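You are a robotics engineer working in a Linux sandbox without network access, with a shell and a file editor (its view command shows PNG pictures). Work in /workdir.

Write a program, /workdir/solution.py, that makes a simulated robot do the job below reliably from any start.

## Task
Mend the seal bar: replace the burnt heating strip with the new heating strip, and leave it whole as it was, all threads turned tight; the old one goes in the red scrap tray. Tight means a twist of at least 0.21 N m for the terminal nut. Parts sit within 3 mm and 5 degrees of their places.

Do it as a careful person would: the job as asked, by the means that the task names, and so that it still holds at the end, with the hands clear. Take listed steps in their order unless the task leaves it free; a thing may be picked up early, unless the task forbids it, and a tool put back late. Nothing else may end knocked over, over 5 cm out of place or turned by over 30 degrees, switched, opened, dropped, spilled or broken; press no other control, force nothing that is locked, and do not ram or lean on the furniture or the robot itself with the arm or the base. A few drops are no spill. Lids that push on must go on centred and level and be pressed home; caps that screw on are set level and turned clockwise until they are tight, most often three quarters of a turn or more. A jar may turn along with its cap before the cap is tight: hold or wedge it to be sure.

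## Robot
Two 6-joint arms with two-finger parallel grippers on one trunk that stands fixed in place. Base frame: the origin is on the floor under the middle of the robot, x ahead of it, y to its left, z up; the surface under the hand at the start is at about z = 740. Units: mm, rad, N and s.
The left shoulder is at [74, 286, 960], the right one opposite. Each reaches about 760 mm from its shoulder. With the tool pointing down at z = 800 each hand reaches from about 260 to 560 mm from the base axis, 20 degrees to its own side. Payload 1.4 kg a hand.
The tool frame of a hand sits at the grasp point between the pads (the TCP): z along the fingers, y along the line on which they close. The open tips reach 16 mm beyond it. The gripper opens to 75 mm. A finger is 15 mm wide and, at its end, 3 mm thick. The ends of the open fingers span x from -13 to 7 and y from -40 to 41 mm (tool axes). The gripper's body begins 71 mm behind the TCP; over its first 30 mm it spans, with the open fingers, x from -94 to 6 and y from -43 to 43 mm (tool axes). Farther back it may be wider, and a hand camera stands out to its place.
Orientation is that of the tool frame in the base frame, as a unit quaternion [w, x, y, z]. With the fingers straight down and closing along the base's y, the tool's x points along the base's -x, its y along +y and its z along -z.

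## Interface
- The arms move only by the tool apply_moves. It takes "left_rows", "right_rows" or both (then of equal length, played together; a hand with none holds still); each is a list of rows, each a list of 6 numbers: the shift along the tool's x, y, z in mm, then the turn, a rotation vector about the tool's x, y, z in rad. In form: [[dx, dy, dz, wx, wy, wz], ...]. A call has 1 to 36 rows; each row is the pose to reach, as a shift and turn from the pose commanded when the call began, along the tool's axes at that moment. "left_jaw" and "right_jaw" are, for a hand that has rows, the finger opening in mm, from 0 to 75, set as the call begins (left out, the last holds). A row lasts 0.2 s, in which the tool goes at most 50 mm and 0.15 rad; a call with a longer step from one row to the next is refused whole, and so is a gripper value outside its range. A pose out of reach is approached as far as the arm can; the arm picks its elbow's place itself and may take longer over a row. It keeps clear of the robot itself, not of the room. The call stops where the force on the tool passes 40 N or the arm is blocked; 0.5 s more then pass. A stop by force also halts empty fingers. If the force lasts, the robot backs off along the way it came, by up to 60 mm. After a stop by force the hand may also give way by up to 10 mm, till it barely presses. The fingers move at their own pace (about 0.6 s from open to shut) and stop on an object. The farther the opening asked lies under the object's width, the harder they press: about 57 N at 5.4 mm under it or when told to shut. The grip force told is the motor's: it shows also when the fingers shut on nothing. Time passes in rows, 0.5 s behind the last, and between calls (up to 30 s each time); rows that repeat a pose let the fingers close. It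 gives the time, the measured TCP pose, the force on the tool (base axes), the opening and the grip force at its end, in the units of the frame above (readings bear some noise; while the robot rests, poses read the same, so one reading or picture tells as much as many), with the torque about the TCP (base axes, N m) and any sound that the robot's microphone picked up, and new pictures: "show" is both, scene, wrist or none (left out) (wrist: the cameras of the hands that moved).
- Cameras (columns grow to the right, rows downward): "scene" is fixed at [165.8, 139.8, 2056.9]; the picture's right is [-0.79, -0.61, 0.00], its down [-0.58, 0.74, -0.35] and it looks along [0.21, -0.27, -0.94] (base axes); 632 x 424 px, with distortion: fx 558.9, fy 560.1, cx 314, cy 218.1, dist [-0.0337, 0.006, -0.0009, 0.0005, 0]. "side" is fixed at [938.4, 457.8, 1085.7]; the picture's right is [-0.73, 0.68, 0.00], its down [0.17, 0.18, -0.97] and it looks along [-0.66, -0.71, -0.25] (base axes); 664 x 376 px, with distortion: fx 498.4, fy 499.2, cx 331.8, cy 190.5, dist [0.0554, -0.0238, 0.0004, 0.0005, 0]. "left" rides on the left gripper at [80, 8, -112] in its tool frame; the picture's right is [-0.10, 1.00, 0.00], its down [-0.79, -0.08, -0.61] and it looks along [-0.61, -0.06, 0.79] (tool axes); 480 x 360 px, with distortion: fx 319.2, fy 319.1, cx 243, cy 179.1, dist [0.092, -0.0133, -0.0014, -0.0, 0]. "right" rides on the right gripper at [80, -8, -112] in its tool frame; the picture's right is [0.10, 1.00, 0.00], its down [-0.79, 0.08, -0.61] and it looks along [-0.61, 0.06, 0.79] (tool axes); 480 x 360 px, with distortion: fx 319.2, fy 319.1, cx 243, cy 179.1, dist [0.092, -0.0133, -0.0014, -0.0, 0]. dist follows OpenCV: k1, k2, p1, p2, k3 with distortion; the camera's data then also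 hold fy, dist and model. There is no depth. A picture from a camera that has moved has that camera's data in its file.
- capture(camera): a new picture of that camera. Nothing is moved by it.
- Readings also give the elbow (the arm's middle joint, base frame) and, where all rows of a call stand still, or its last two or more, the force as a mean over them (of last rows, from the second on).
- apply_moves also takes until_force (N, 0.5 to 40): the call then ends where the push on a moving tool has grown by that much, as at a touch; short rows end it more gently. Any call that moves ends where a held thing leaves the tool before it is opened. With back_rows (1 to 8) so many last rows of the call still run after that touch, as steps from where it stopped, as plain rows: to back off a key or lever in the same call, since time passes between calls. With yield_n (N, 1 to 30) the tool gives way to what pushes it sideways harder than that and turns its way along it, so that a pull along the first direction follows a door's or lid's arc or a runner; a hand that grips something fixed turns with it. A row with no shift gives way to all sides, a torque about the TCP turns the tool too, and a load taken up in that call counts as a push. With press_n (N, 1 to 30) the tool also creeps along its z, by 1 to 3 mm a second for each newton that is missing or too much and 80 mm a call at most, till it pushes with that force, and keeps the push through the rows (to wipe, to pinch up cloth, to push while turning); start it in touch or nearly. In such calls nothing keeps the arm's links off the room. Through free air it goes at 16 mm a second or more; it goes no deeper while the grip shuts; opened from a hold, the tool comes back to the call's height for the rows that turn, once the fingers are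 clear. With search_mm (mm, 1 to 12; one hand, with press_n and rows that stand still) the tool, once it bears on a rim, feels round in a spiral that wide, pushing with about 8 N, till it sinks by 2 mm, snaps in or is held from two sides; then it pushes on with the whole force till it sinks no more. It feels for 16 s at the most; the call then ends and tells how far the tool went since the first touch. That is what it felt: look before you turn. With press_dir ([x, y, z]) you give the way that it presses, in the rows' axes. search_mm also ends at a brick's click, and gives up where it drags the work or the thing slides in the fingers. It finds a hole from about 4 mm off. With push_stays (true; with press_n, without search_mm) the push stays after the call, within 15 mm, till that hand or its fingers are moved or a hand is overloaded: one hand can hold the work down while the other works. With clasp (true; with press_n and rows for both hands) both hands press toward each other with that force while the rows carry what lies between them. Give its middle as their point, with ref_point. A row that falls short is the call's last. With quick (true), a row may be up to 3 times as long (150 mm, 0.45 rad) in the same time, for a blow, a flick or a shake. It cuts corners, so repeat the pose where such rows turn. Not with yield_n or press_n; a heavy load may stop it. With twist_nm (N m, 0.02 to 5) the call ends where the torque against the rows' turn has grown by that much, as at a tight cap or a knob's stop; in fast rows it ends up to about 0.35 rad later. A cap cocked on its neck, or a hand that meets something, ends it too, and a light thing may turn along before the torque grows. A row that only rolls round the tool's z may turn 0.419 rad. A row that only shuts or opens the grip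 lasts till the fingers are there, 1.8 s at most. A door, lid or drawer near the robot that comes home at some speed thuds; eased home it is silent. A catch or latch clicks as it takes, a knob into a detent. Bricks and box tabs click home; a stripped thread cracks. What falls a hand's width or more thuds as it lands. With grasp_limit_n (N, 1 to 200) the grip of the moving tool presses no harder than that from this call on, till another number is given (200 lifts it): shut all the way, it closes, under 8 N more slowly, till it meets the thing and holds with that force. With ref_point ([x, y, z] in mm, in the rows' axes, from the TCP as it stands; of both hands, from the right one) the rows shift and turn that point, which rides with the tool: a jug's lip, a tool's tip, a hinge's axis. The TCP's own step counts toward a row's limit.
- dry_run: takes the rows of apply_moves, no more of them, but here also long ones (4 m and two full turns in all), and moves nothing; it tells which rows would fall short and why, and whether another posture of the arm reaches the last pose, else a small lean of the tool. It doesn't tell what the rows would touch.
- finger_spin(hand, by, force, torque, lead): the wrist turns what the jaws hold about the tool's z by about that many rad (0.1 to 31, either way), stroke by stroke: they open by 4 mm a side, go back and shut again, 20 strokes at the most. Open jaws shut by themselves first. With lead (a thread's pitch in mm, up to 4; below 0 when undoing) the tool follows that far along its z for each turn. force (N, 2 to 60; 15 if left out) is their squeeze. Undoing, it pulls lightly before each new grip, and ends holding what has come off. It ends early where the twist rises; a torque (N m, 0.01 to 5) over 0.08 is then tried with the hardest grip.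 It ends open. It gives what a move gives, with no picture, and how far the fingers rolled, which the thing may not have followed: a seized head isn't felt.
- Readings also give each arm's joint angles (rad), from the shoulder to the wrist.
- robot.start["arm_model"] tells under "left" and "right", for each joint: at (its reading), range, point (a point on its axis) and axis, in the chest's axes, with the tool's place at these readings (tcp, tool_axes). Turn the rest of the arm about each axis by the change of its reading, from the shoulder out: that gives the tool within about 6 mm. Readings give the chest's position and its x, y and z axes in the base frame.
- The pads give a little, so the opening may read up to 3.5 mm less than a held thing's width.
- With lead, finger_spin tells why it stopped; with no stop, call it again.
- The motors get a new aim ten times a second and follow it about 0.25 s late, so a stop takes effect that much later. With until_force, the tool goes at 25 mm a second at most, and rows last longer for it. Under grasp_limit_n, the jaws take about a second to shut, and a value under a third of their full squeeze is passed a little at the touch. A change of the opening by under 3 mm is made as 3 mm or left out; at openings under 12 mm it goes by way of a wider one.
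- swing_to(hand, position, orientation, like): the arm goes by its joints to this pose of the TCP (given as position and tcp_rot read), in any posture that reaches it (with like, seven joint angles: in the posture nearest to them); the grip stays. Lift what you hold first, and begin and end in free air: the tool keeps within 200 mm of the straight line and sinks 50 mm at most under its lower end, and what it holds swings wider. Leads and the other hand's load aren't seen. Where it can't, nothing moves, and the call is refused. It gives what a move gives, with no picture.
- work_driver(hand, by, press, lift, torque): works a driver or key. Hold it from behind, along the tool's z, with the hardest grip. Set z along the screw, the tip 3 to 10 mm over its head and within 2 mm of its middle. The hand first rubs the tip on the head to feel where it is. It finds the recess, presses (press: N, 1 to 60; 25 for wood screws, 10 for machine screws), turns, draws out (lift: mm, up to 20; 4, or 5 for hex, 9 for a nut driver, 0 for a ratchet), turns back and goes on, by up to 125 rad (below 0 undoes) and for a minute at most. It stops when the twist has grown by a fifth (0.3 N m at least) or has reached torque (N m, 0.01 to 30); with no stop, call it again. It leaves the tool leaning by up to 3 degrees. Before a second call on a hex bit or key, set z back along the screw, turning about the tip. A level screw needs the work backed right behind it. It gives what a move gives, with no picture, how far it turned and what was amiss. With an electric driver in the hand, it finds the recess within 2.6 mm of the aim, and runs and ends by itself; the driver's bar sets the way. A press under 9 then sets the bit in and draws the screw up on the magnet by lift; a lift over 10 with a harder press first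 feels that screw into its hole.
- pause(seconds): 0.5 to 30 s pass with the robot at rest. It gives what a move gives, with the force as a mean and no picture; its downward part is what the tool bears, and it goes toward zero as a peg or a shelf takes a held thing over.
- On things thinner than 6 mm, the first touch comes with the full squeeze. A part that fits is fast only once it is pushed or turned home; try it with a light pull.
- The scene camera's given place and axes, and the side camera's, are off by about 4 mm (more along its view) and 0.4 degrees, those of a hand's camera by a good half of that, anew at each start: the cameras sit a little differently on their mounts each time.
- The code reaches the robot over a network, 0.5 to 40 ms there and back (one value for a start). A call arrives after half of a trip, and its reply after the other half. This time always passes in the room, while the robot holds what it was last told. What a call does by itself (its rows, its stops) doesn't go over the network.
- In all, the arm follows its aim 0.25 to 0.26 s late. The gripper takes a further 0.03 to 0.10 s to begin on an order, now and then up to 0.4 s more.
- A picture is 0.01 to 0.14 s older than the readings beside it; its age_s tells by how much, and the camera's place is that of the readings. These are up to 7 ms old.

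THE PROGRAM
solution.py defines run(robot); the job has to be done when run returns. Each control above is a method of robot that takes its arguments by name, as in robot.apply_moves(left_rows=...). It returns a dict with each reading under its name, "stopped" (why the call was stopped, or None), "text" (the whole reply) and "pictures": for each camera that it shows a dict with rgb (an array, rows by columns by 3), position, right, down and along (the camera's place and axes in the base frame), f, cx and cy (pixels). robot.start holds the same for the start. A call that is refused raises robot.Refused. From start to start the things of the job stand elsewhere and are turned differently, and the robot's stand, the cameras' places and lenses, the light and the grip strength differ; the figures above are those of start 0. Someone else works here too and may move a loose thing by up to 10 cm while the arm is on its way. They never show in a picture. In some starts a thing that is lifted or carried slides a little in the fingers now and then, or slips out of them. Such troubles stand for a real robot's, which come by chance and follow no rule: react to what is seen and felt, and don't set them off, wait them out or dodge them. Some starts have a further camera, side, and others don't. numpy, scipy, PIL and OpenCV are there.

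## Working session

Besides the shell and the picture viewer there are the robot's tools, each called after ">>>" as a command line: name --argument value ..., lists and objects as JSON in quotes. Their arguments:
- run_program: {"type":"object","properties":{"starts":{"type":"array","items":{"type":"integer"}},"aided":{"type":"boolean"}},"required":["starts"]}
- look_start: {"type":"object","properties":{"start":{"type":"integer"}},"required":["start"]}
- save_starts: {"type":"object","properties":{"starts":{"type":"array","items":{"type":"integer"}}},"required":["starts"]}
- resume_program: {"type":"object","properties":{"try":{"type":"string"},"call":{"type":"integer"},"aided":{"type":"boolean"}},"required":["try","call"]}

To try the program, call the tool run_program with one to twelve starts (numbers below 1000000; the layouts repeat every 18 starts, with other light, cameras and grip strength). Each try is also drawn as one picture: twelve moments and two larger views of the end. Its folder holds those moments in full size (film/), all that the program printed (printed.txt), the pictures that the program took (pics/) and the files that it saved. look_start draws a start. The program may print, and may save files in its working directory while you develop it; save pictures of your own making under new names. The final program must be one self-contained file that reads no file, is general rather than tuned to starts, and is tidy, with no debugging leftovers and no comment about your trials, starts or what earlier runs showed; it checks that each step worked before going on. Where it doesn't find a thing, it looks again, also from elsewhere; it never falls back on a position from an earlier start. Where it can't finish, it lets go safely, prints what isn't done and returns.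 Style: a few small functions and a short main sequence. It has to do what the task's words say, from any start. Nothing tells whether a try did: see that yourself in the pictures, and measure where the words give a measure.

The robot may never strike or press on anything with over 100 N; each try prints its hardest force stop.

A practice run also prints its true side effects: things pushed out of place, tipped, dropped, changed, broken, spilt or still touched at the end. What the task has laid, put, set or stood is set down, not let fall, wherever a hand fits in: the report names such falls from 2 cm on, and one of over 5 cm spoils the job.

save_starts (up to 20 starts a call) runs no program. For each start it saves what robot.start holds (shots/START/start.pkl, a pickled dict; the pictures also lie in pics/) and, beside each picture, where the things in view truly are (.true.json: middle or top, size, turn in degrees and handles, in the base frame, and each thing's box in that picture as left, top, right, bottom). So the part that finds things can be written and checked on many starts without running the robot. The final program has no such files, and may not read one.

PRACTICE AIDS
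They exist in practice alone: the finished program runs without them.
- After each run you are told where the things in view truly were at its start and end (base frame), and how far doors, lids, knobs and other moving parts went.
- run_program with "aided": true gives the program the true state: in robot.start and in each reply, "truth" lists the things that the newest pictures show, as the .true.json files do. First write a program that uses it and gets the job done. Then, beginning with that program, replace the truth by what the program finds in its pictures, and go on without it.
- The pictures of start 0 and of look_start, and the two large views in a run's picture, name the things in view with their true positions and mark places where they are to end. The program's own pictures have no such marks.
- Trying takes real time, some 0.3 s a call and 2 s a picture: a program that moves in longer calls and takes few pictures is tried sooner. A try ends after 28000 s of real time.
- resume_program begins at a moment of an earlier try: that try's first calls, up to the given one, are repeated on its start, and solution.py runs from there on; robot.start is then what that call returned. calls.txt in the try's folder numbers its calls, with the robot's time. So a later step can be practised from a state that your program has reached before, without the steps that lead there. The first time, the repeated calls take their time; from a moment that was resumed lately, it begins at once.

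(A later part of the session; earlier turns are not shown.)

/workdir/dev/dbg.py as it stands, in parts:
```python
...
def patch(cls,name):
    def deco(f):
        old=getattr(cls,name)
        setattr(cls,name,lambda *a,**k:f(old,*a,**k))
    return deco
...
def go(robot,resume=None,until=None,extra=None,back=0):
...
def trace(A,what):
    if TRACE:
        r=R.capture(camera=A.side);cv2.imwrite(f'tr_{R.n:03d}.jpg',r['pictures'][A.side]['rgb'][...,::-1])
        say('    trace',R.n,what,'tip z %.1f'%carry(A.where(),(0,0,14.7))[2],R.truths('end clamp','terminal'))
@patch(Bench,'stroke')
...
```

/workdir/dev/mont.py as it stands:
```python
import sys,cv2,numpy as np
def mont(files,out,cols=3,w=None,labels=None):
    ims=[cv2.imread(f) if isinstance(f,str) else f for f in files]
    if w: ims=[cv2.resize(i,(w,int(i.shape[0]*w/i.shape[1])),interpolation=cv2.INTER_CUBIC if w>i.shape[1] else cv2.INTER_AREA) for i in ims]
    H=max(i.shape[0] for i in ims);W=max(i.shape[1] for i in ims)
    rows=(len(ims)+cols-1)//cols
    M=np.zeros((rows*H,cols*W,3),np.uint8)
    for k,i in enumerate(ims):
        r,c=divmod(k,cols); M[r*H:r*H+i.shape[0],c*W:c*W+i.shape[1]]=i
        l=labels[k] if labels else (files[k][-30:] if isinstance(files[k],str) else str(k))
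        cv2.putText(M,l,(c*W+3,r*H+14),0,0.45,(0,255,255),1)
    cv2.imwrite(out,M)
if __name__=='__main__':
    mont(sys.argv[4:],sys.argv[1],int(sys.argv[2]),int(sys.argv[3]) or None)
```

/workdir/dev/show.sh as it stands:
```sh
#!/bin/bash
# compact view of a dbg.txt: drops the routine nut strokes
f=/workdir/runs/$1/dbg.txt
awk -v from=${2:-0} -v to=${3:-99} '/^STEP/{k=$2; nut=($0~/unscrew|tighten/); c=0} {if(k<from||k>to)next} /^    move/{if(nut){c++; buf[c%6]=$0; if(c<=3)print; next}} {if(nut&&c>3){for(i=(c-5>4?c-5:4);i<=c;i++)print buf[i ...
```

```bash
cd /workdir; grep -E "trace|move" runs/034_start66/dbg.txt | sed -E "s/\('end clamp', //g; s/\('terminal ', //g" | cut -c1-230
```

```text
    move 83 l (-1.5 0.9 -0.9|0.3 0.2 -0.1) F [ 1.7 -0.3  2. ] M 0.01 jaw 45.1
    move 84 l (0.2 1.2 1.1|-0.0 0.3 -0.2) F [-4.7  2.2  1.3] M -0.09 jaw 27.0
    trace 85 stroke tip z 798.9 [[508.0, 115.0, 787.0], -67.0, 1), [506.0, -186.0, 787.0], 90.0, 0), [506.0, 123.0, 802.0], 48.0, 0), [512.0, -283.0, 748.0], -135.0, 0)]
    move 86 l (0.5 0.3 -0.5|0.0 -0.1 0.1) F [-1.4  0.7  0.3] M 0.05 jaw 40.0
    trace 87 back tip z 800.0 [[508.0, 115.0, 787.0], -69.0, 0), [506.0, -186.0, 787.0], 90.0, 0), [506.0, 123.0, 802.0], 48.0, 0), [512.0, -283.0, 748.0], -135.0, 0)]
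    move 88 l (0.6 2.4 1.8|-0.1 0.0 -0.1) F [ 2.3 -0.9  1.4] M -0.06 jaw 26.3
    trace 89 stroke tip z 802.6 [[508.0, 115.0, 787.0], -69.0, 0), [506.0, -186.0, 787.0], 90.0, 0), [505.0, 123.0, 803.0], -175.0, 0), [512.0, -283.0, 748.0], -135.0, 0)]
    move 90 l (1.0 0.4 -0.7|0.2 -0.1 0.0) F [-4.4  1.7 -0.1] M 0.04 jaw 40.3
    trace 91 back tip z 800.2 [[508.0, 115.0, 787.0], -69.0, 0), [506.0, -186.0, 787.0], 90.0, 0), [505.0, 123.0, 803.0], -175.0, 0), [512.0, -283.0, 748.0], -135.0, 0)]
    move 92 l (0.4 2.4 1.5|0.4 0.0 -0.3) F [-2.3  1.4  1.8] M -0.07 jaw 26.6
    trace 93 stroke tip z 802.7 [[508.0, 115.0, 787.0], -69.0, 0), [506.0, -186.0, 787.0], 90.0, 0), [505.0, 123.0, 803.0], -37.0, 0), [512.0, -283.0, 748.0], -135.0, 0)]
    move 94 l (1.2 -0.3 -0.4|0.0 -0.1 -0.2) F [-5.5  2.3  0.3] M 0.05 jaw 39.6
    trace 95 back tip z 800.8 [[508.0, 115.0, 787.0], -69.0, 0), [506.0, -186.0, 787.0], 90.0, 0), [505.0, 123.0, 803.0], -36.0, 0), [512.0, -283.0, 748.0], -135.0, 0)]
    move 96 l (0.1 1.3 2.1|-0.1 0.2 -0.3) F [-2.8  1.3  0.2] M -0.03 jaw 26.6
    trace 97 stroke tip z 803.7 [[508.0, 115.0, 787.0], -70.0, 0), [506.0, -186.0, 787.0], 90.0, 0), [505.0, 123.0, 803.0], 101.0, 0), [512.0, -283.0, 748.0], -135.0, 0)]
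    move 98 l (-0.3 -0.3 -0.9|0.0 0.2 0.1) F [-2.9  2.6  1.1] M 0.05 jaw 39.6
    trace 99 back tip z 800.8 [[508.0, 115.0, 787.0], -70.0, 0), [506.0, -186.0, 787.0], 90.0, 0), [506.0, 123.0, 803.0], 101.0, 0), [512.0, -283.0, 748.0], -135.0, 0)]
    move 100 l (0.4 2.4 1.5|0.2 0.1 -0.1) F [-5.   1.9  0.4] M -0.04 jaw 26.3
    trace 101 stroke tip z 803.5 [[508.0, 115.0, 787.0], -70.0, 0), [506.0, -186.0, 787.0], 90.0, 0), [505.0, 123.0, 804.0], -120.0, 0), [512.0, -283.0, 748.0], -135.0, 0)]
    move 102 l (0.5 0.0 -0.1|-0.0 -0.0 -0.0) F [-7.4  3.5 -0.1] M 0.00 jaw 40.3
    trace 103 back tip z 801.9 [[508.0, 115.0, 787.0], -70.0, 0), [506.0, -186.0, 787.0], 90.0, 0), [505.0, 123.0, 804.0], -120.0, 0), [512.0, -283.0, 748.0], -135.0, 0)]
    move 104 l (0.5 2.1 2.1|0.2 0.1 -0.2) F [-4.3  2.6  0.3] M -0.04 jaw 26.6
    trace 105 stroke tip z 804.4 [[508.0, 115.0, 787.0], -70.0, 0), [506.0, -186.0, 787.0], 90.0, 0), [505.0, 123.0, 804.0], 18.0, 0), [512.0, -283.0, 748.0], -135.0, 0)]
    move 106 l (-0.4 0.7 -1.0|0.2 -0.1 0.1) F [-5.5  2.4  0. ] M 0.04 jaw 40.0
    trace 107 back tip z 801.4 [[508.0, 115.0, 787.0], -70.0, 0), [506.0, -186.0, 787.0], 90.0, 0), [505.0, 123.0, 804.0], 18.0, 0), [512.0, -283.0, 748.0], -135.0, 0)]
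    move 108 l (0.9 2.4 1.8|0.0 -0.0 -0.2) F [2.5 0.1 1.9] M -0.06 jaw 26.3
    trace 109 stroke tip z 804.5 [[508.0, 115.0, 787.0], -70.0, 0), [506.0, -186.0, 787.0], 90.0, 0), [505.0, 123.0, 805.0], 155.0, 0), [512.0, -283.0, 748.0], -135.0, 0)]
    move 110 l (0.5 -0.6 -0.9|-0.1 0.0 -0.2) F [-5.9  2.8  0.4] M 0.04 jaw 40.3
    trace 111 back tip z 801.9 [[508.0, 115.0, 787.0], -70.0, 0), [506.0, -186.0, 787.0], 90.0, 0), [505.0, 123.0, 805.0], 155.0, 0), [512.0, -283.0, 748.0], -135.0, 0)]
    move 112 l (0.9 2.4 1.7|0.3 0.1 0.1) F [-5.1  2.3  0. ] M -0.09 jaw 26.6
    trace 113 stroke tip z 804.8 [[508.0, 115.0, 787.0], -70.0, 0), [506.0, -186.0, 787.0], 90.0, 0), [505.0, 123.0, 805.0], -66.0, 0), [512.0, -283.0, 748.0], -135.0, 0)]
    move 114 l (1.9 -1.2 0.2|-0.1 -0.3 -0.0) F [ 1.6 -0.9  1.1] M 0.02 jaw 39.6
    trace 115 back tip z 803.3 [[508.0, 115.0, 787.0], -70.0, 0), [506.0, -186.0, 787.0], 90.0, 0), [506.0, 123.0, 805.0], -66.0, 0), [512.0, -283.0, 748.0], -135.0, 0)]
    move 116 l (1.0 3.4 2.3|0.4 -0.0 0.1) F [-6.4  2.7  1.3] M -0.06 jaw 26.6
    trace 117 stroke tip z 805.8 [[508.0, 116.0, 787.0], -70.0, 0), [506.0, -186.0, 787.0], 90.0, 0), [505.0, 123.0, 805.0], 71.0, 0), [512.0, -283.0, 748.0], -135.0, 0)]
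    move 118 l (1.3 -0.7 -0.4|-0.1 0.0 -0.0) F [-0.7  0.7 -0.7] M 0.04 jaw 39.6
    trace 119 back tip z 803.2 [[508.0, 116.0, 787.0], -70.0, 0), [506.0, -186.0, 787.0], 90.0, 0), [506.0, 123.0, 805.0], 71.0, 0), [512.0, -283.0, 748.0], -135.0, 0)]
    move 120 l (0.8 2.7 1.9|0.4 0.0 -0.3) F [-1.5  0.6  0.8] M -0.08 jaw 26.3
    trace 121 stroke tip z 805.7 [[508.0, 116.0, 787.0], -70.0, 0), [506.0, -186.0, 787.0], 90.0, 0), [505.0, 123.0, 806.0], -150.0, 0), [512.0, -283.0, 748.0], -135.0, 0)]
    move 122 l (0.3 -0.4 -0.6|-0.0 -0.4 -0.2) F [0.2 0.8 1.1] M 0.04 jaw 40.3
    trace 123 back tip z 803.4 [[508.0, 116.0, 787.0], -70.0, 0), [506.0, -186.0, 787.0], 90.0, 0), [505.0, 123.0, 806.0], -150.0, 0), [512.0, -283.0, 748.0], -135.0, 0)]
    move 124 l (0.7 2.2 1.8|0.0 0.1 0.2) F [ 0.3 -0.1  2. ] M -0.12 jaw 26.6
    trace 125 stroke tip z 806.0 [[508.0, 116.0, 787.0], -70.0, 0), [506.0, -186.0, 787.0], 90.0, 0), [505.0, 123.0, 806.0], -12.0, 0), [512.0, -283.0, 748.0], -135.0, 0)]
    move 126 l (1.1 -0.5 -1.3|0.1 0.1 0.1) F [2.5 0.2 0.2] M 0.05 jaw 40.0
    trace 127 back tip z 803.0 [[508.0, 116.0, 787.0], -70.0, 0), [506.0, -186.0, 787.0], 90.0, 0), [505.0, 123.0, 806.0], -12.0, 0), [512.0, -283.0, 748.0], -135.0, 0)]
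    move 128 l (1.5 2.8 1.0|0.2 0.1 0.1) F [ 2.4 -0.3  2.3] M -0.04 jaw 26.3
    trace 129 stroke tip z 805.6 [[508.0, 116.0, 787.0], -70.0, 0), [506.0, -186.0, 787.0], 90.0, 0), [506.0, 123.0, 807.0], 125.0, 0), [512.0, -283.0, 748.0], -135.0, 0)]
    move 130 l (0.4 -0.5 -0.9|0.1 0.1 -0.1) F [-2.9  1.9 -0.2] M 0.02 jaw 40.3
    trace 131 back tip z 803.8 [[508.0, 116.0, 787.0], -70.0, 0), [506.0, -186.0, 787.0], 90.0, 0), [506.0, 123.0, 806.0], 125.0, 0), [512.0, -283.0, 748.0], -135.0, 0)]
    move 132 l (0.8 2.0 2.0|0.3 0.2 -0.2) F [ 1.9 -1.   1.2] M -0.05 jaw 26.6
    trace 133 stroke tip z 807.0 [[508.0, 116.0, 787.0], -70.0, 0), [506.0, -186.0, 787.0], 90.0, 0), [506.0, 123.0, 807.0], -96.0, 0), [512.0, -283.0, 748.0], -135.0, 0)]
    move 134 l (1.1 -1.8 -0.4|-0.2 -0.4 -0.3) F [-4.6  2.   1.8] M 0.05 jaw 39.6
    trace 135 back tip z 804.7 [[508.0, 116.0, 787.0], -70.0, 0), [506.0, -186.0, 787.0], 90.0, 0), [506.0, 123.0, 807.0], -96.0, 0), [512.0, -283.0, 748.0], -135.0, 0)]
    move 136 l (1.2 1.8 2.1|0.3 0.2 -0.2) F [1.4 0.4 1.4] M -0.07 jaw 26.6
    trace 137 stroke tip z 807.5 [[508.0, 116.0, 787.0], -70.0, 0), [506.0, -186.0, 787.0], 90.0, 0), [506.0, 123.0, 807.0], 42.0, 0), [512.0, -283.0, 748.0], -135.0, 0)]
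    move 138 l (-0.4 -0.1 -1.4|0.3 0.1 0.0) F [-5.1  1.5 -0.6] M 0.03 jaw 39.6
    trace 139 back tip z 804.1 [[508.0, 116.0, 787.0], -70.0, 0), [506.0, -186.0, 787.0], 90.0, 0), [506.0, 123.0, 807.0], 42.0, 0), [512.0, -283.0, 748.0], -135.0, 0)]
    move 140 l (0.1 1.9 0.8|0.3 0.1 -0.2) F [-7.5  3.5  0.9] M -0.11 jaw 26.3
    trace 141 stroke tip z 806.6 [[508.0, 116.0, 787.0], -70.0, 0), [506.0, -186.0, 787.0], 90.0, 0), [505.0, 123.0, 808.0], -180.0, 0), [512.0, -283.0, 748.0], -135.0, 0)]
    move 142 l (-0.4 -0.0 -0.5|0.0 -0.1 0.3) F [-3.   1.   0.3] M 0.03 jaw 40.3
    trace 143 back tip z 805.3 [[508.0, 116.0, 787.0], -70.0, 0), [506.0, -186.0, 787.0], 90.0, 0), [505.0, 123.0, 808.0], -180.0, 0), [512.0, -283.0, 748.0], -135.0, 0)]
    move 144 l (0.3 2.1 1.9|0.2 0.0 0.1) F [-5.4  2.6  0. ] M -0.01 jaw 26.6
    trace 145 stroke tip z 808.0 [[507.0, 116.0, 787.0], -70.0, 0), [505.0, -186.0, 787.0], 90.0, 0), [505.0, 123.0, 808.0], -42.0, 1), [512.0, -283.0, 748.0], -135.0, 0)]
    move 146 l (-0.4 -1.2 -1.7|-0.1 0.3 -0.1) F [-6.2  3.1  0.2] M 0.04 jaw 40.0
    trace 147 back tip z 804.6 [[507.0, 116.0, 787.0], -70.0, 0), [505.0, -186.0, 787.0], 90.0, 0), [505.0, 123.0, 808.0], -42.0, 0), [512.0, -283.0, 748.0], -135.0, 0)]
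    move 148 l (0.9 2.0 0.5|0.5 -0.1 0.3) F [-4.8  2.4  0.8] M -0.07 jaw 26.3
    trace 149 stroke tip z 807.1 [[507.0, 116.0, 787.0], -70.0, 0), [505.0, -186.0, 787.0], 90.0, 0), [505.0, 123.0, 808.0], 97.0, 1), [512.0, -283.0, 748.0], -135.0, 0)]
    move 150 l (0.2 -1.0 -0.2|0.0 -0.3 -0.0) F [-5.8  2.7  0. ] M 0.06 jaw 40.3
    trace 151 back tip z 806.3 [[507.0, 116.0, 787.0], -70.0, 0), [505.0, -186.0, 787.0], 90.0, 0), [505.0, 123.0, 808.0], 97.0, 0), [512.0, -283.0, 748.0], -135.0, 0)]
    move 152 l (0.1 2.2 1.8|0.1 0.1 0.2) F [-7.2  2.4  1.1] M -0.03 jaw 26.6
    trace 153 stroke tip z 808.6 [[507.0, 116.0, 787.0], -70.0, 0), [505.0, -186.0, 787.0], 90.0, 0), [505.0, 123.0, 808.0], -125.0, 1), [512.0, -283.0, 748.0], -135.0, 0)]
```

```bash
cd /workdir; python - <<'E'
import cv2,numpy as np
ims=[cv2.resize(cv2.imread(f'runs/034_start66/tr_{n:03d}.jpg')[70:220,150:350],None,fx=4,fy=4,interpolation=cv2.INTER_CUBIC) for n in (85,87,89,93)]
ims=[(255*(i/255.)**0.6).astype(np.uint8) for i in ims]
cv2.imwrite('view/a.jpg',np.vstack([np.hstack(ims[:2]),np.hstack(ims[2:])]))
E
```

```text
(no output)
```

View /workdir/view/a.jpg

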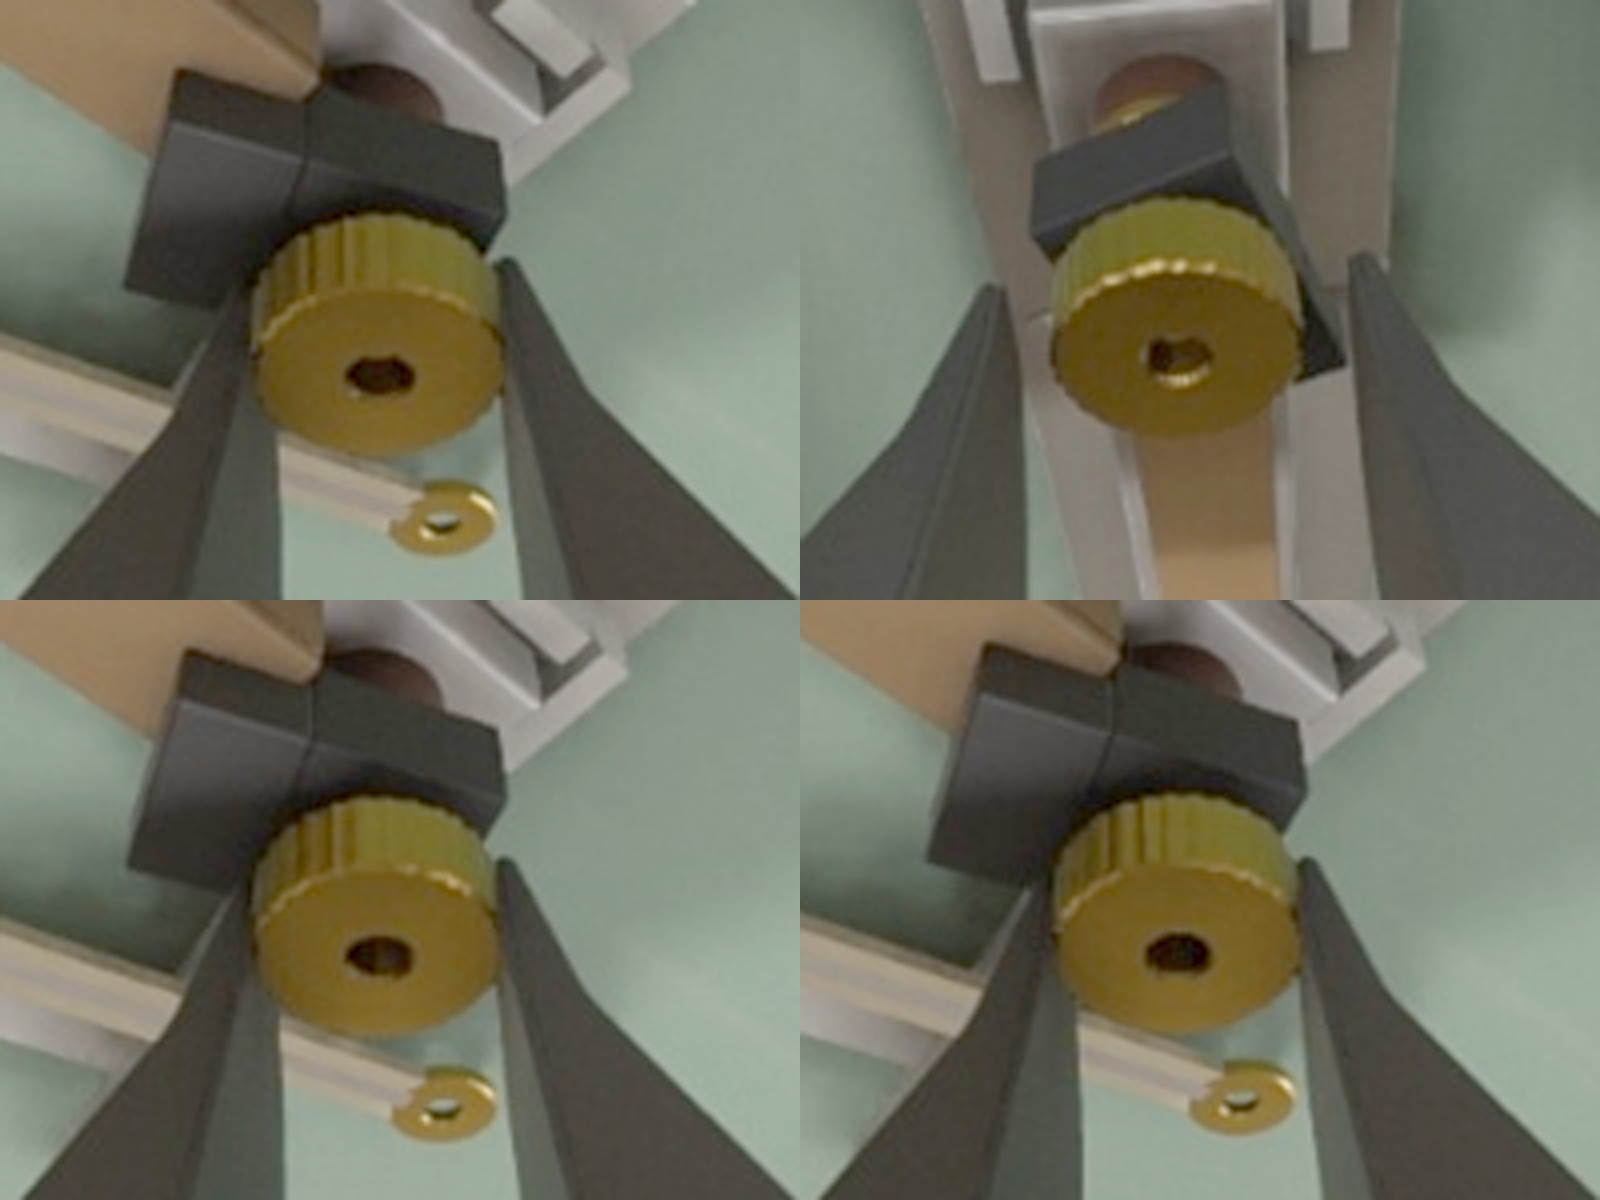

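```bash
cd /workdir; cat >> dev/dbg.py <<'E'
@patch(Bench,'creep')
def _(old,B,A,*a,**k):
    r=old(B,A,*a,**k)
    if r: trace(A,'crept')
    return r
E
cat > solution.py <<X
import sys
sys.path.insert(0,'/workdir/dev')
import dbg
def run(robot):
    dbg.TRACE=1
    dbg.main.ATTEMPTS=1
    dbg.go(robot,resume=('033_start56',323),until=15)
X
```

```text
(no output)
```

>>> resume_program --try "033_start56" --call 323 --aided true

```text
start 56: the program ran to its end; ended at 883 s after 83 calls; force stops 0; side effects: none; picture: runs/035_start56/film.png
truly, at the start (base frame, mm): new heating strip middle [434.0, -194.0, 756.0], turned -136.0 degrees; non-stick cover middle [368.0, -135.0, 775.0], turned -135.0 degrees; end clamp middle [475.0, -29.0, 787.0], turned -135.0 degrees; end clamp middle [262.0, -242.0, 787.0], turned 45.0 degrees; terminal nut middle [480.0, -23.0, 802.0], turned -135.0 degrees; terminal nut middle [257.0, -247.0, 802.0], turned -135.0 degrees; burnt heating strip middle [368.0, -135.0, 778.0], turned -135.0 degrees; scrap top [300.0, -38.0, 744.0], turned -140.0 degrees; red scrap tray middle [300.0, -38.0, 752.0], turned -140.0 degrees; seal bar middle [368.0, -135.0, 775.0], turned -135.0 degrees; strip rest middle [452.0, -212.0, 747.0], turned -136.0 degrees; leaflet middle [638.0, -306.0, 873.0], turned -145.0 degrees; figure eight type block middle [57.0, -479.0, 761.0], turned -135.0 degrees
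truly, at the end (base frame, mm): new heating strip middle [368.0, -135.0, 778.0], turned -135.0 degrees; non-stick cover middle [368.0, -135.0, 775.0], turned -135.0 degrees; end clamp middle [476.0, -29.0, 787.0], turned -121.0 degrees; end clamp middle [261.0, -241.0, 787.0], turned 46.0 degrees; terminal nut middle [480.0, -23.0, 802.0], turned 138.0 degrees; terminal nut middle [301.0, -370.0, 748.0], turned 149.0 degrees; burnt heating strip middle [301.0, -35.0, 746.0], turned -139.0 degrees; scrap top [296.0, -34.0, 744.0], turned -139.0 degrees; seal bar middle [368.0, -135.0, 775.0], turned -135.0 degrees; red scrap tray middle [296.0, -34.0, 752.0], turned -139.0 degrees; strip rest middle [452.0, -212.0, 747.0], turned -136.0 degrees; leaflet middle [638.0, -306.0, 873.0], turned -145.0 degrees
the clamp has turned under the nut
FAILED Mishap('giving up after 1 attempts')
```

```bash
cd /workdir; grep -E "trace|move" runs/035_start56/dbg.txt | sed -E "s/\('end clamp', //g; s/\('terminal ', //g" | cut -c1-200 | tail -32
```

```text
    trace 366 back tip z 799.2 [[474.0, -29.0, 787.0], -128.0, 0), [261.0, -241.0, 787.0], 46.0, 0), [480.0, -23.0, 805.0], 139.0, 0), [301.0, -370.0, 748.0], 149.0, 0)]
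    move 367 r (-0.7 -0.3 1.1|-0.3 -0.0 0.4) F [-4.4 -3.8  1.4] M 0.03 jaw 26.5
    trace 368 stroke tip z 802.2 [[475.0, -28.0, 787.0], -128.0, 0), [261.0, -241.0, 787.0], 46.0, 0), [480.0, -23.0, 804.0], 3.0, 0), [301.0, -370.0, 748.0], 149.0, 0)]
    move 369 r (1.3 -2.0 -3.0|-0.1 -0.1 -0.5) F [-7.6 -4.1 -0.4] M -0.08 jaw 39.4
    trace 370 back tip z 798.2 [[475.0, -28.0, 787.0], -125.0, 0), [261.0, -241.0, 787.0], 46.0, 0), [480.0, -23.0, 804.0], 2.0, 0), [301.0, -370.0, 748.0], 149.0, 0)]
    move 371 r (-0.5 -0.4 1.0|-0.3 0.2 0.8) F [-0.1  0.6  2.9] M 0.09 jaw 26.5
    trace 372 stroke tip z 801.7 [[475.0, -28.0, 787.0], -125.0, 0), [261.0, -241.0, 787.0], 46.0, 0), [480.0, -23.0, 804.0], -135.0, 0), [301.0, -370.0, 748.0], 149.0, 0)]
    move 373 r (1.3 -2.3 -3.5|-0.3 0.1 -0.5) F [-5.5 -2.1  0.5] M -0.02 jaw 40.5
    trace 374 back tip z 797.4 [[476.0, -28.0, 787.0], -123.0, 0), [261.0, -241.0, 787.0], 46.0, 0), [480.0, -23.0, 804.0], -135.0, 0), [301.0, -370.0, 748.0], 149.0, 0)]
    move 375 r (-1.0 -0.3 0.3|-0.3 0.2 0.5) F [-4.5 -4.7  0.6] M 0.07 jaw 26.9
    trace 376 stroke tip z 800.7 [[476.0, -28.0, 787.0], -123.0, 0), [261.0, -241.0, 787.0], 46.0, 0), [480.0, -23.0, 804.0], 89.0, 0), [301.0, -370.0, 748.0], 149.0, 0)]
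    move 377 r (1.5 -1.3 -2.2|0.2 -0.1 -0.6) F [3.5 2.2 0.6] M -0.02 jaw 39.8
    trace 378 back tip z 798.8 [[476.0, -28.0, 787.0], -122.0, 0), [261.0, -241.0, 787.0], 46.0, 0), [480.0, -23.0, 804.0], 89.0, 0), [301.0, -370.0, 748.0], 149.0, 0)]
    move 379 r (-0.4 -0.2 0.8|-0.3 0.1 0.4) F [-6.9 -5.8  1.1] M 0.06 jaw 26.5
    trace 380 stroke tip z 801.2 [[476.0, -28.0, 787.0], -122.0, 0), [261.0, -241.0, 787.0], 46.0, 0), [480.0, -23.0, 803.0], -49.0, 0), [301.0, -370.0, 748.0], 149.0, 0)]
    move 381 r (1.0 -0.9 -3.2|0.0 0.4 -0.2) F [-7.6 -3.4  0.4] M -0.04 jaw 40.5
    trace 382 back tip z 797.7 [[476.0, -28.0, 787.0], -121.0, 0), [261.0, -241.0, 787.0], 46.0, 0), [480.0, -23.0, 803.0], -49.0, 0), [301.0, -370.0, 748.0], 149.0, 0)]
    move 383 r (0.1 -0.8 0.3|-0.6 -0.1 0.3) F [-1.8 -3.7  0.6] M 0.08 jaw 26.9
    trace 384 stroke tip z 800.7 [[476.0, -28.0, 787.0], -121.0, 0), [261.0, -241.0, 787.0], 46.0, 0), [480.0, -23.0, 803.0], 174.0, 0), [301.0, -370.0, 748.0], 149.0, 0)]
    move 385 r (0.1 -1.1 -3.5|0.3 0.2 -0.3) F [-5.8 -3.1  1.1] M -0.08 jaw 39.8
    trace 386 back tip z 797.5 [[476.0, -28.0, 787.0], -121.0, 0), [261.0, -241.0, 787.0], 46.0, 0), [480.0, -23.0, 803.0], 174.0, 0), [301.0, -370.0, 748.0], 149.0, 0)]
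    move 387 r (-0.5 -0.6 -0.2|-0.5 0.1 0.7) F [-5.5 -5.9  0.6] M 0.09 jaw 26.2
    trace 388 stroke tip z 800.2 [[476.0, -28.0, 787.0], -121.0, 0), [261.0, -241.0, 787.0], 46.0, 0), [480.0, -23.0, 803.0], 38.0, 0), [301.0, -370.0, 748.0], 149.0, 0)]
    move 389 r (0.4 -1.7 -3.1|-0.1 0.3 -0.5) F [-7.3 -2.8 -0.5] M -0.05 jaw 40.5
    trace 390 back tip z 797.8 [[476.0, -28.0, 787.0], -121.0, 0), [261.0, -241.0, 787.0], 46.0, 0), [480.0, -23.0, 803.0], 38.0, 0), [301.0, -370.0, 748.0], 149.0, 0)]
    move 391 r (0.5 -1.5 0.4|-0.5 0.3 0.1) F [-1.8 -2.4  0.1] M 0.05 jaw 26.9
    trace 392 stroke tip z 800.8 [[476.0, -28.0, 787.0], -121.0, 0), [261.0, -241.0, 787.0], 46.0, 0), [480.0, -23.0, 802.0], -100.0, 0), [301.0, -370.0, 748.0], 149.0, 0)]
    move 393 r (1.6 -1.3 -1.6|0.1 -0.1 -0.1) F [-0.5 -0.4  1.1] M 0.00 jaw 39.8
    trace 394 back tip z 799.4 [[476.0, -28.0, 787.0], -121.0, 0), [261.0, -241.0, 787.0], 46.0, 0), [480.0, -23.0, 802.0], -100.0, 0), [301.0, -370.0, 748.0], 149.0, 0)]
    move 395 r (-0.4 -3.1 1.7|-0.1 0.5 25.1) F [0.7 0.8 2.2] M -0.04 jaw 26.5
    trace 396 stroke tip z 802.1 [[476.0, -28.0, 787.0], -121.0, 0), [261.0, -241.0, 787.0], 46.0, 0), [480.0, -23.0, 802.0], 152.0, 0), [301.0, -370.0, 748.0], 149.0, 0)]
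    trace 404 crept tip z 802.5 [[476.0, -29.0, 787.0], -121.0, 0), [261.0, -241.0, 787.0], 46.0, 0), [480.0, -23.0, 802.0], 138.0, 0), [301.0, -370.0, 748.0], 149.0, 0)]
```

```bash
cd /workdir; dev/show.sh 033_start68 11 13 250 | grep -v "^    move" | cut -c1-235 | head -90
```

```text
STEP 11 put a clamp back n=265 t=0
  plan 0.1s right lean 38 grip [ 8.8 -0.  17.3] to [553.   41.9 780. ] -135
  look 267  | end clamp 0.66 0.9 -0.4 0.0 0.3°
  look 269  | end clamp 0.61 -0.4 -0.6 0.0 0.0°
  look 273  | load 0.42 0.87 (1.5 0.2 3.0|0.1 -5.4 0.1)
  look 275  | jig 0.40 | load 0.64 0.75 (-0.0 0.0 -0.1|0.0 -0.2 -0.0) at [161.1   1.   91.6]
  look 277  | jig 0.42 | load 0.80 0.80 (-0.0 0.0 -0.1|-0.0 -0.2 -0.0) at [159.6   0.4  75.8]
  MISHAP 277 the bar is not seen clearly thread<transfer<refit<persist
  look 281  | load 0.85 0.85 (0.1 0.0 -0.1|0.0 -0.1 -0.0)
  look 286  | end clamp 0.58 -0.7 0.7 0.0 0.2°
  plan 0.1s right lean 38 grip [ 8.8 -0.  17.3] to [553.   41.9 780. ] -135
  look 289  | end clamp 0.73 1.0 0.9 0.0 0.0°
  look 291  | end clamp 0.61 -1.0 -0.2 0.0 -0.0°
  look 295  | load 0.83 0.84 (0.3 0.2 0.2|0.1 0.3 0.1)
  look 297  | jig 0.38 | load 0.64 0.65 (0.2 0.2 0.0|0.1 -0.1 0.0) at [157.    2.2  93.4]
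  look 299  | jig 0.40 | load 0.67 0.67 (0.2 0.2 0.1|0.1 -0.0 0.0) at [156.1  -0.4  69.9]
  MISHAP 299 the bar is not seen clearly thread<transfer<refit<persist
  look 303  | load 0.83 0.84 (0.4 0.2 0.1|0.1 0.3 0.0)
  look 308  | end clamp 0.57 1.3 0.9 0.0 0.3°
  plan 0.1s right lean 38 grip [ 8.8 -0.  17.3] to [553.   41.9 780. ] -135
  fingers 0.83 (0.0 0.0 0.1|-0.0 0.0 -0.0)
  look 311  | jig 0.75 arm(5.0 -19.6 -3.0|-2.2 4.8 -0.4) | seal bar 0.73 -0.7 0.9 -0.0 0.5°
  look 313  | end clamp 0.63 2.6 -0.0 0.0 0.5°
  look 315  | end clamp 0.60 0.8 -0.8 0.0 -0.2°
  look 319  | load 0.83 0.83 (-1.2 0.1 0.2|-0.0 0.5 0.2)
  look 321  | jig 0.39 | load 0.68 0.68 (-1.3 0.1 0.1|-0.0 0.2 0.2) at [157.6   4.   93.9]
  look 323  | jig 0.46 | load 0.71 0.70 (-1.3 0.1 0.2|-0.0 0.2 0.2) at [155.8  -1.2  69.4]
  MISHAP 323 the bar is not seen clearly thread<transfer<refit<persist
  look 327  | load 0.84 0.84 (-1.1 0.1 0.2|-0.0 0.5 0.2)
  look 332  | end clamp 0.58 2.6 2.2 0.0 0.3°
  plan 0.1s right lean 38 grip [ 8.8 -0.  17.3] to [551.9  42.9 780. ] -135
  look 335  | end clamp 0.65 1.5 0.6 0.0 -0.2°
  look 337  | end clamp 0.61 -0.2 -2.9 0.0 -0.2°
  look 341  | load 0.83 0.83 (-0.7 0.0 0.3|-0.0 0.6 0.1)
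  look 343  | jig 0.34 | load 0.68 0.69 (-0.9 0.1 0.2|-0.0 0.2 0.0) at [156.8   2.3  94.4]
  look 345  | jig 0.48 arm(-2.1 -1.4 -0.4|-0.4 0.1 0.6) | seal bar 0.30 | load 0.70 0.70 (-0.8 0.1 0.2|-0.0 0.2 0.1) at [153.3  -0.9  70. ]
    at [-5.1 -1.2 25.4] 
    at [-6.3  2.4 25.3] 
    at [-10.3   0.7  26.2] 
    at [-4.3  3.2 25.4] 
    at [-6.8 -0.  25.4] 
    at [-7.2  0.8 25.7] 
    at [-4.6  4.1 25.3] 
    at [-5.9 -1.2 25.4] 
    at [-4.8  1.2 25.7] 
    at [-8.7  1.7 25.6] 
    at [-8.4 -1.6 25.7] 
    at [-7.6  5.6 25.7] 
    at [-8.6 -0.4 25.3] 
    at [-5.5 -0.3 25.5] 
    at [-6.7  3.4 27.5] 
    at [-5.3 -1.4 27. ] 
    at [-3.   2.  26.9] 
    at [-8.   0.5 27.4] 
    at [-2.6 -1.8 26.9] 
    at [-4.1  4.7 26.9] 
    at [-1.5 -0.  16.3] 
    at [-2.5 -0.9 15.7] 
    at [-2.2 -0.6 15.5] 
    at [-2.4 -1.4 15.8] 
    at [-1.6  1.2 15.5] 
    at [-1.9 -0.7  5.3] 
  look 373  | jig 0.62 arm(2.6 -4.3 -0.1|-0.7 0.0 -0.6) | seal bar 0.17 | load 0.39 0.64 (-0.2 0.2 2.6|0.1 -3.3 0.0) at [160.6  -3.6  39.9]
    at [-2.6  3.6 -0.1] 
  look 376  | jig 0.48 arm(-1.4 0.5 -1.8|-0.1 0.3 0.3) | seal bar 0.22 | end clamp 0.68 3.7 -2.2 0.0 17.0°
  truth [('new heati', [440.0, -64.0, 778.0], -135.0, 0), ('non-stick', [440.0, -64.0, 775.0], -135.0, 0), ('end clamp', [546.0, 43.0, 787.0], -138.0, 0), ('end clamp', [336.0, -273.0, 747.0], 0.0, 0), ('terminal ', [566.0, 144.0, 748.
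STEP 12 put a clamp back n=376 t=0
  plan 0.1s right lean 0 grip [ 0.8  0.  18.7] to [ 329.3 -181.4  780. ] 45
  look 379  | jig 0.67 arm(-2.1 3.0 -1.2|0.2 0.1 0.4) | seal bar 0.64 -0.4 1.1 -0.0 0.6° | end clamp 0.55 -1.0 -0.2 0.0 -0.2°
  look 381  | jig 0.65 arm(-0.6 1.5 0.3|0.3 0.1 0.2) | seal bar 0.55 0.0 0.7 0.0 0.3° | end clamp 0.61 0.1 -0.6 0.0 -0.1°
  look 385  | jig 0.70 arm(-0.2 0.4 -0.3|0.0 0.1 0.2) | seal bar 0.64 -0.1 0.9 0.0 0.4° | load 0.77 0.78 (-0.5 0.1 0.5|-0.0 0.2 0.1)
  look 387  | jig 0.66 arm(1.3 0.5 1.1|-0.0 -0.3 0.1) | seal bar 0.56 -0.2 0.7 -0.0 0.5° | load 0.65 0.69 (-0.6 0.1 0.5|-0.0 0.2 0.1) at [-152.5    2.9   95.9]
  look 389  | jig 0.68 arm(-0.2 1.2 -0.0|0.2 0.0 0.2) | seal bar 0.63 -0.2 0.6 -0.0 0.6° | load 0.63 0.69 (-0.4 0.1 0.6|-0.0 0.2 0.1) at [-156.1   -0.6   74. ]
    at [ 2.3 -0.3 18.7] 
    at [ 2.6 -0.4 15.6] 
    at [ 0.5  0.  15.6] 
    at [-0.  -1.8 15.4] 
    at [ 2.1  0.3 15.5] 
    at [ 0.6 -0.5  6.2] 
  look 397  | jig 0.58 arm(0.3 1.1 -0.0|0.2 -0.1 0.1) | seal bar 0.50 -0.1 0.1 0.0 0.4° | load 0.39 0.66 (-1.2 0.1 4.0|0.0 0.8 0.2) at [-155.3   -0.8   38.2]
    at [ 2.7 -0.8 -1.8] 
  look 400  | jig 0.66 arm(0.1 -0.7 -0.6|-0.1 0.1 0.1) | seal bar 0.57 -0.2 0.5 -0.0 0.3° | end clamp 0.71 2.2 -0.1 0.0 -0.2°
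  truth [('new heati', [440.0, -64.0, 778.0], -135.0, 0), ('non-stick', [440.0, -64.0, 775.0], -135.0, 0), ('end clamp', [546.0, 43.0, 787.0], -138.0, 0), ('end clamp', [334.0, -171.0, 787.0], 46.0, 0), ('terminal ', [566.0, 144.0, 748
STEP 13 put a nut back n=400 t=0
  plan 0.1s left lean 30 grip [-5.6  0.  20.2] to [552.9  42.1 794. ] -15
  fingers 0.70 (0.2 -0.0 -0.2|0.0 0.0 0.0)
  look 405  | jig 0.71 arm(2.0 7.9 -1.0|4.0 -0.9 -2.0) | seal bar 0.73 0.1 -0.0 -0.0 0.3°
  look 407  | jig 0.51 arm(2.7 -1.8 5.7|-0.8 -0.3 0.9) | seal bar 0.59 -0.2 -0.1 -0.0 0.2° | terminal  0.78 0.6 2.4 0.0 0.5°
  MISHAP 409 the terminal nut is not seen at its place pin<look<approach
  look 409  | jig 0.62 arm(-0.4 -1.8 -2.2|0.0 0.5 -0.3) | seal bar 0.70 -0.1 -0.2 0.0 0.2°
```

```bash
cd /workdir; python dev/mont.py view/a.jpg 2 800 runs/033_start68/ov_275.jpg runs/033_start68/ov_277.jpg runs/033_start68/ov_345.jpg runs/033_start68/ov_409.jpg
```

```text
(no output)
```

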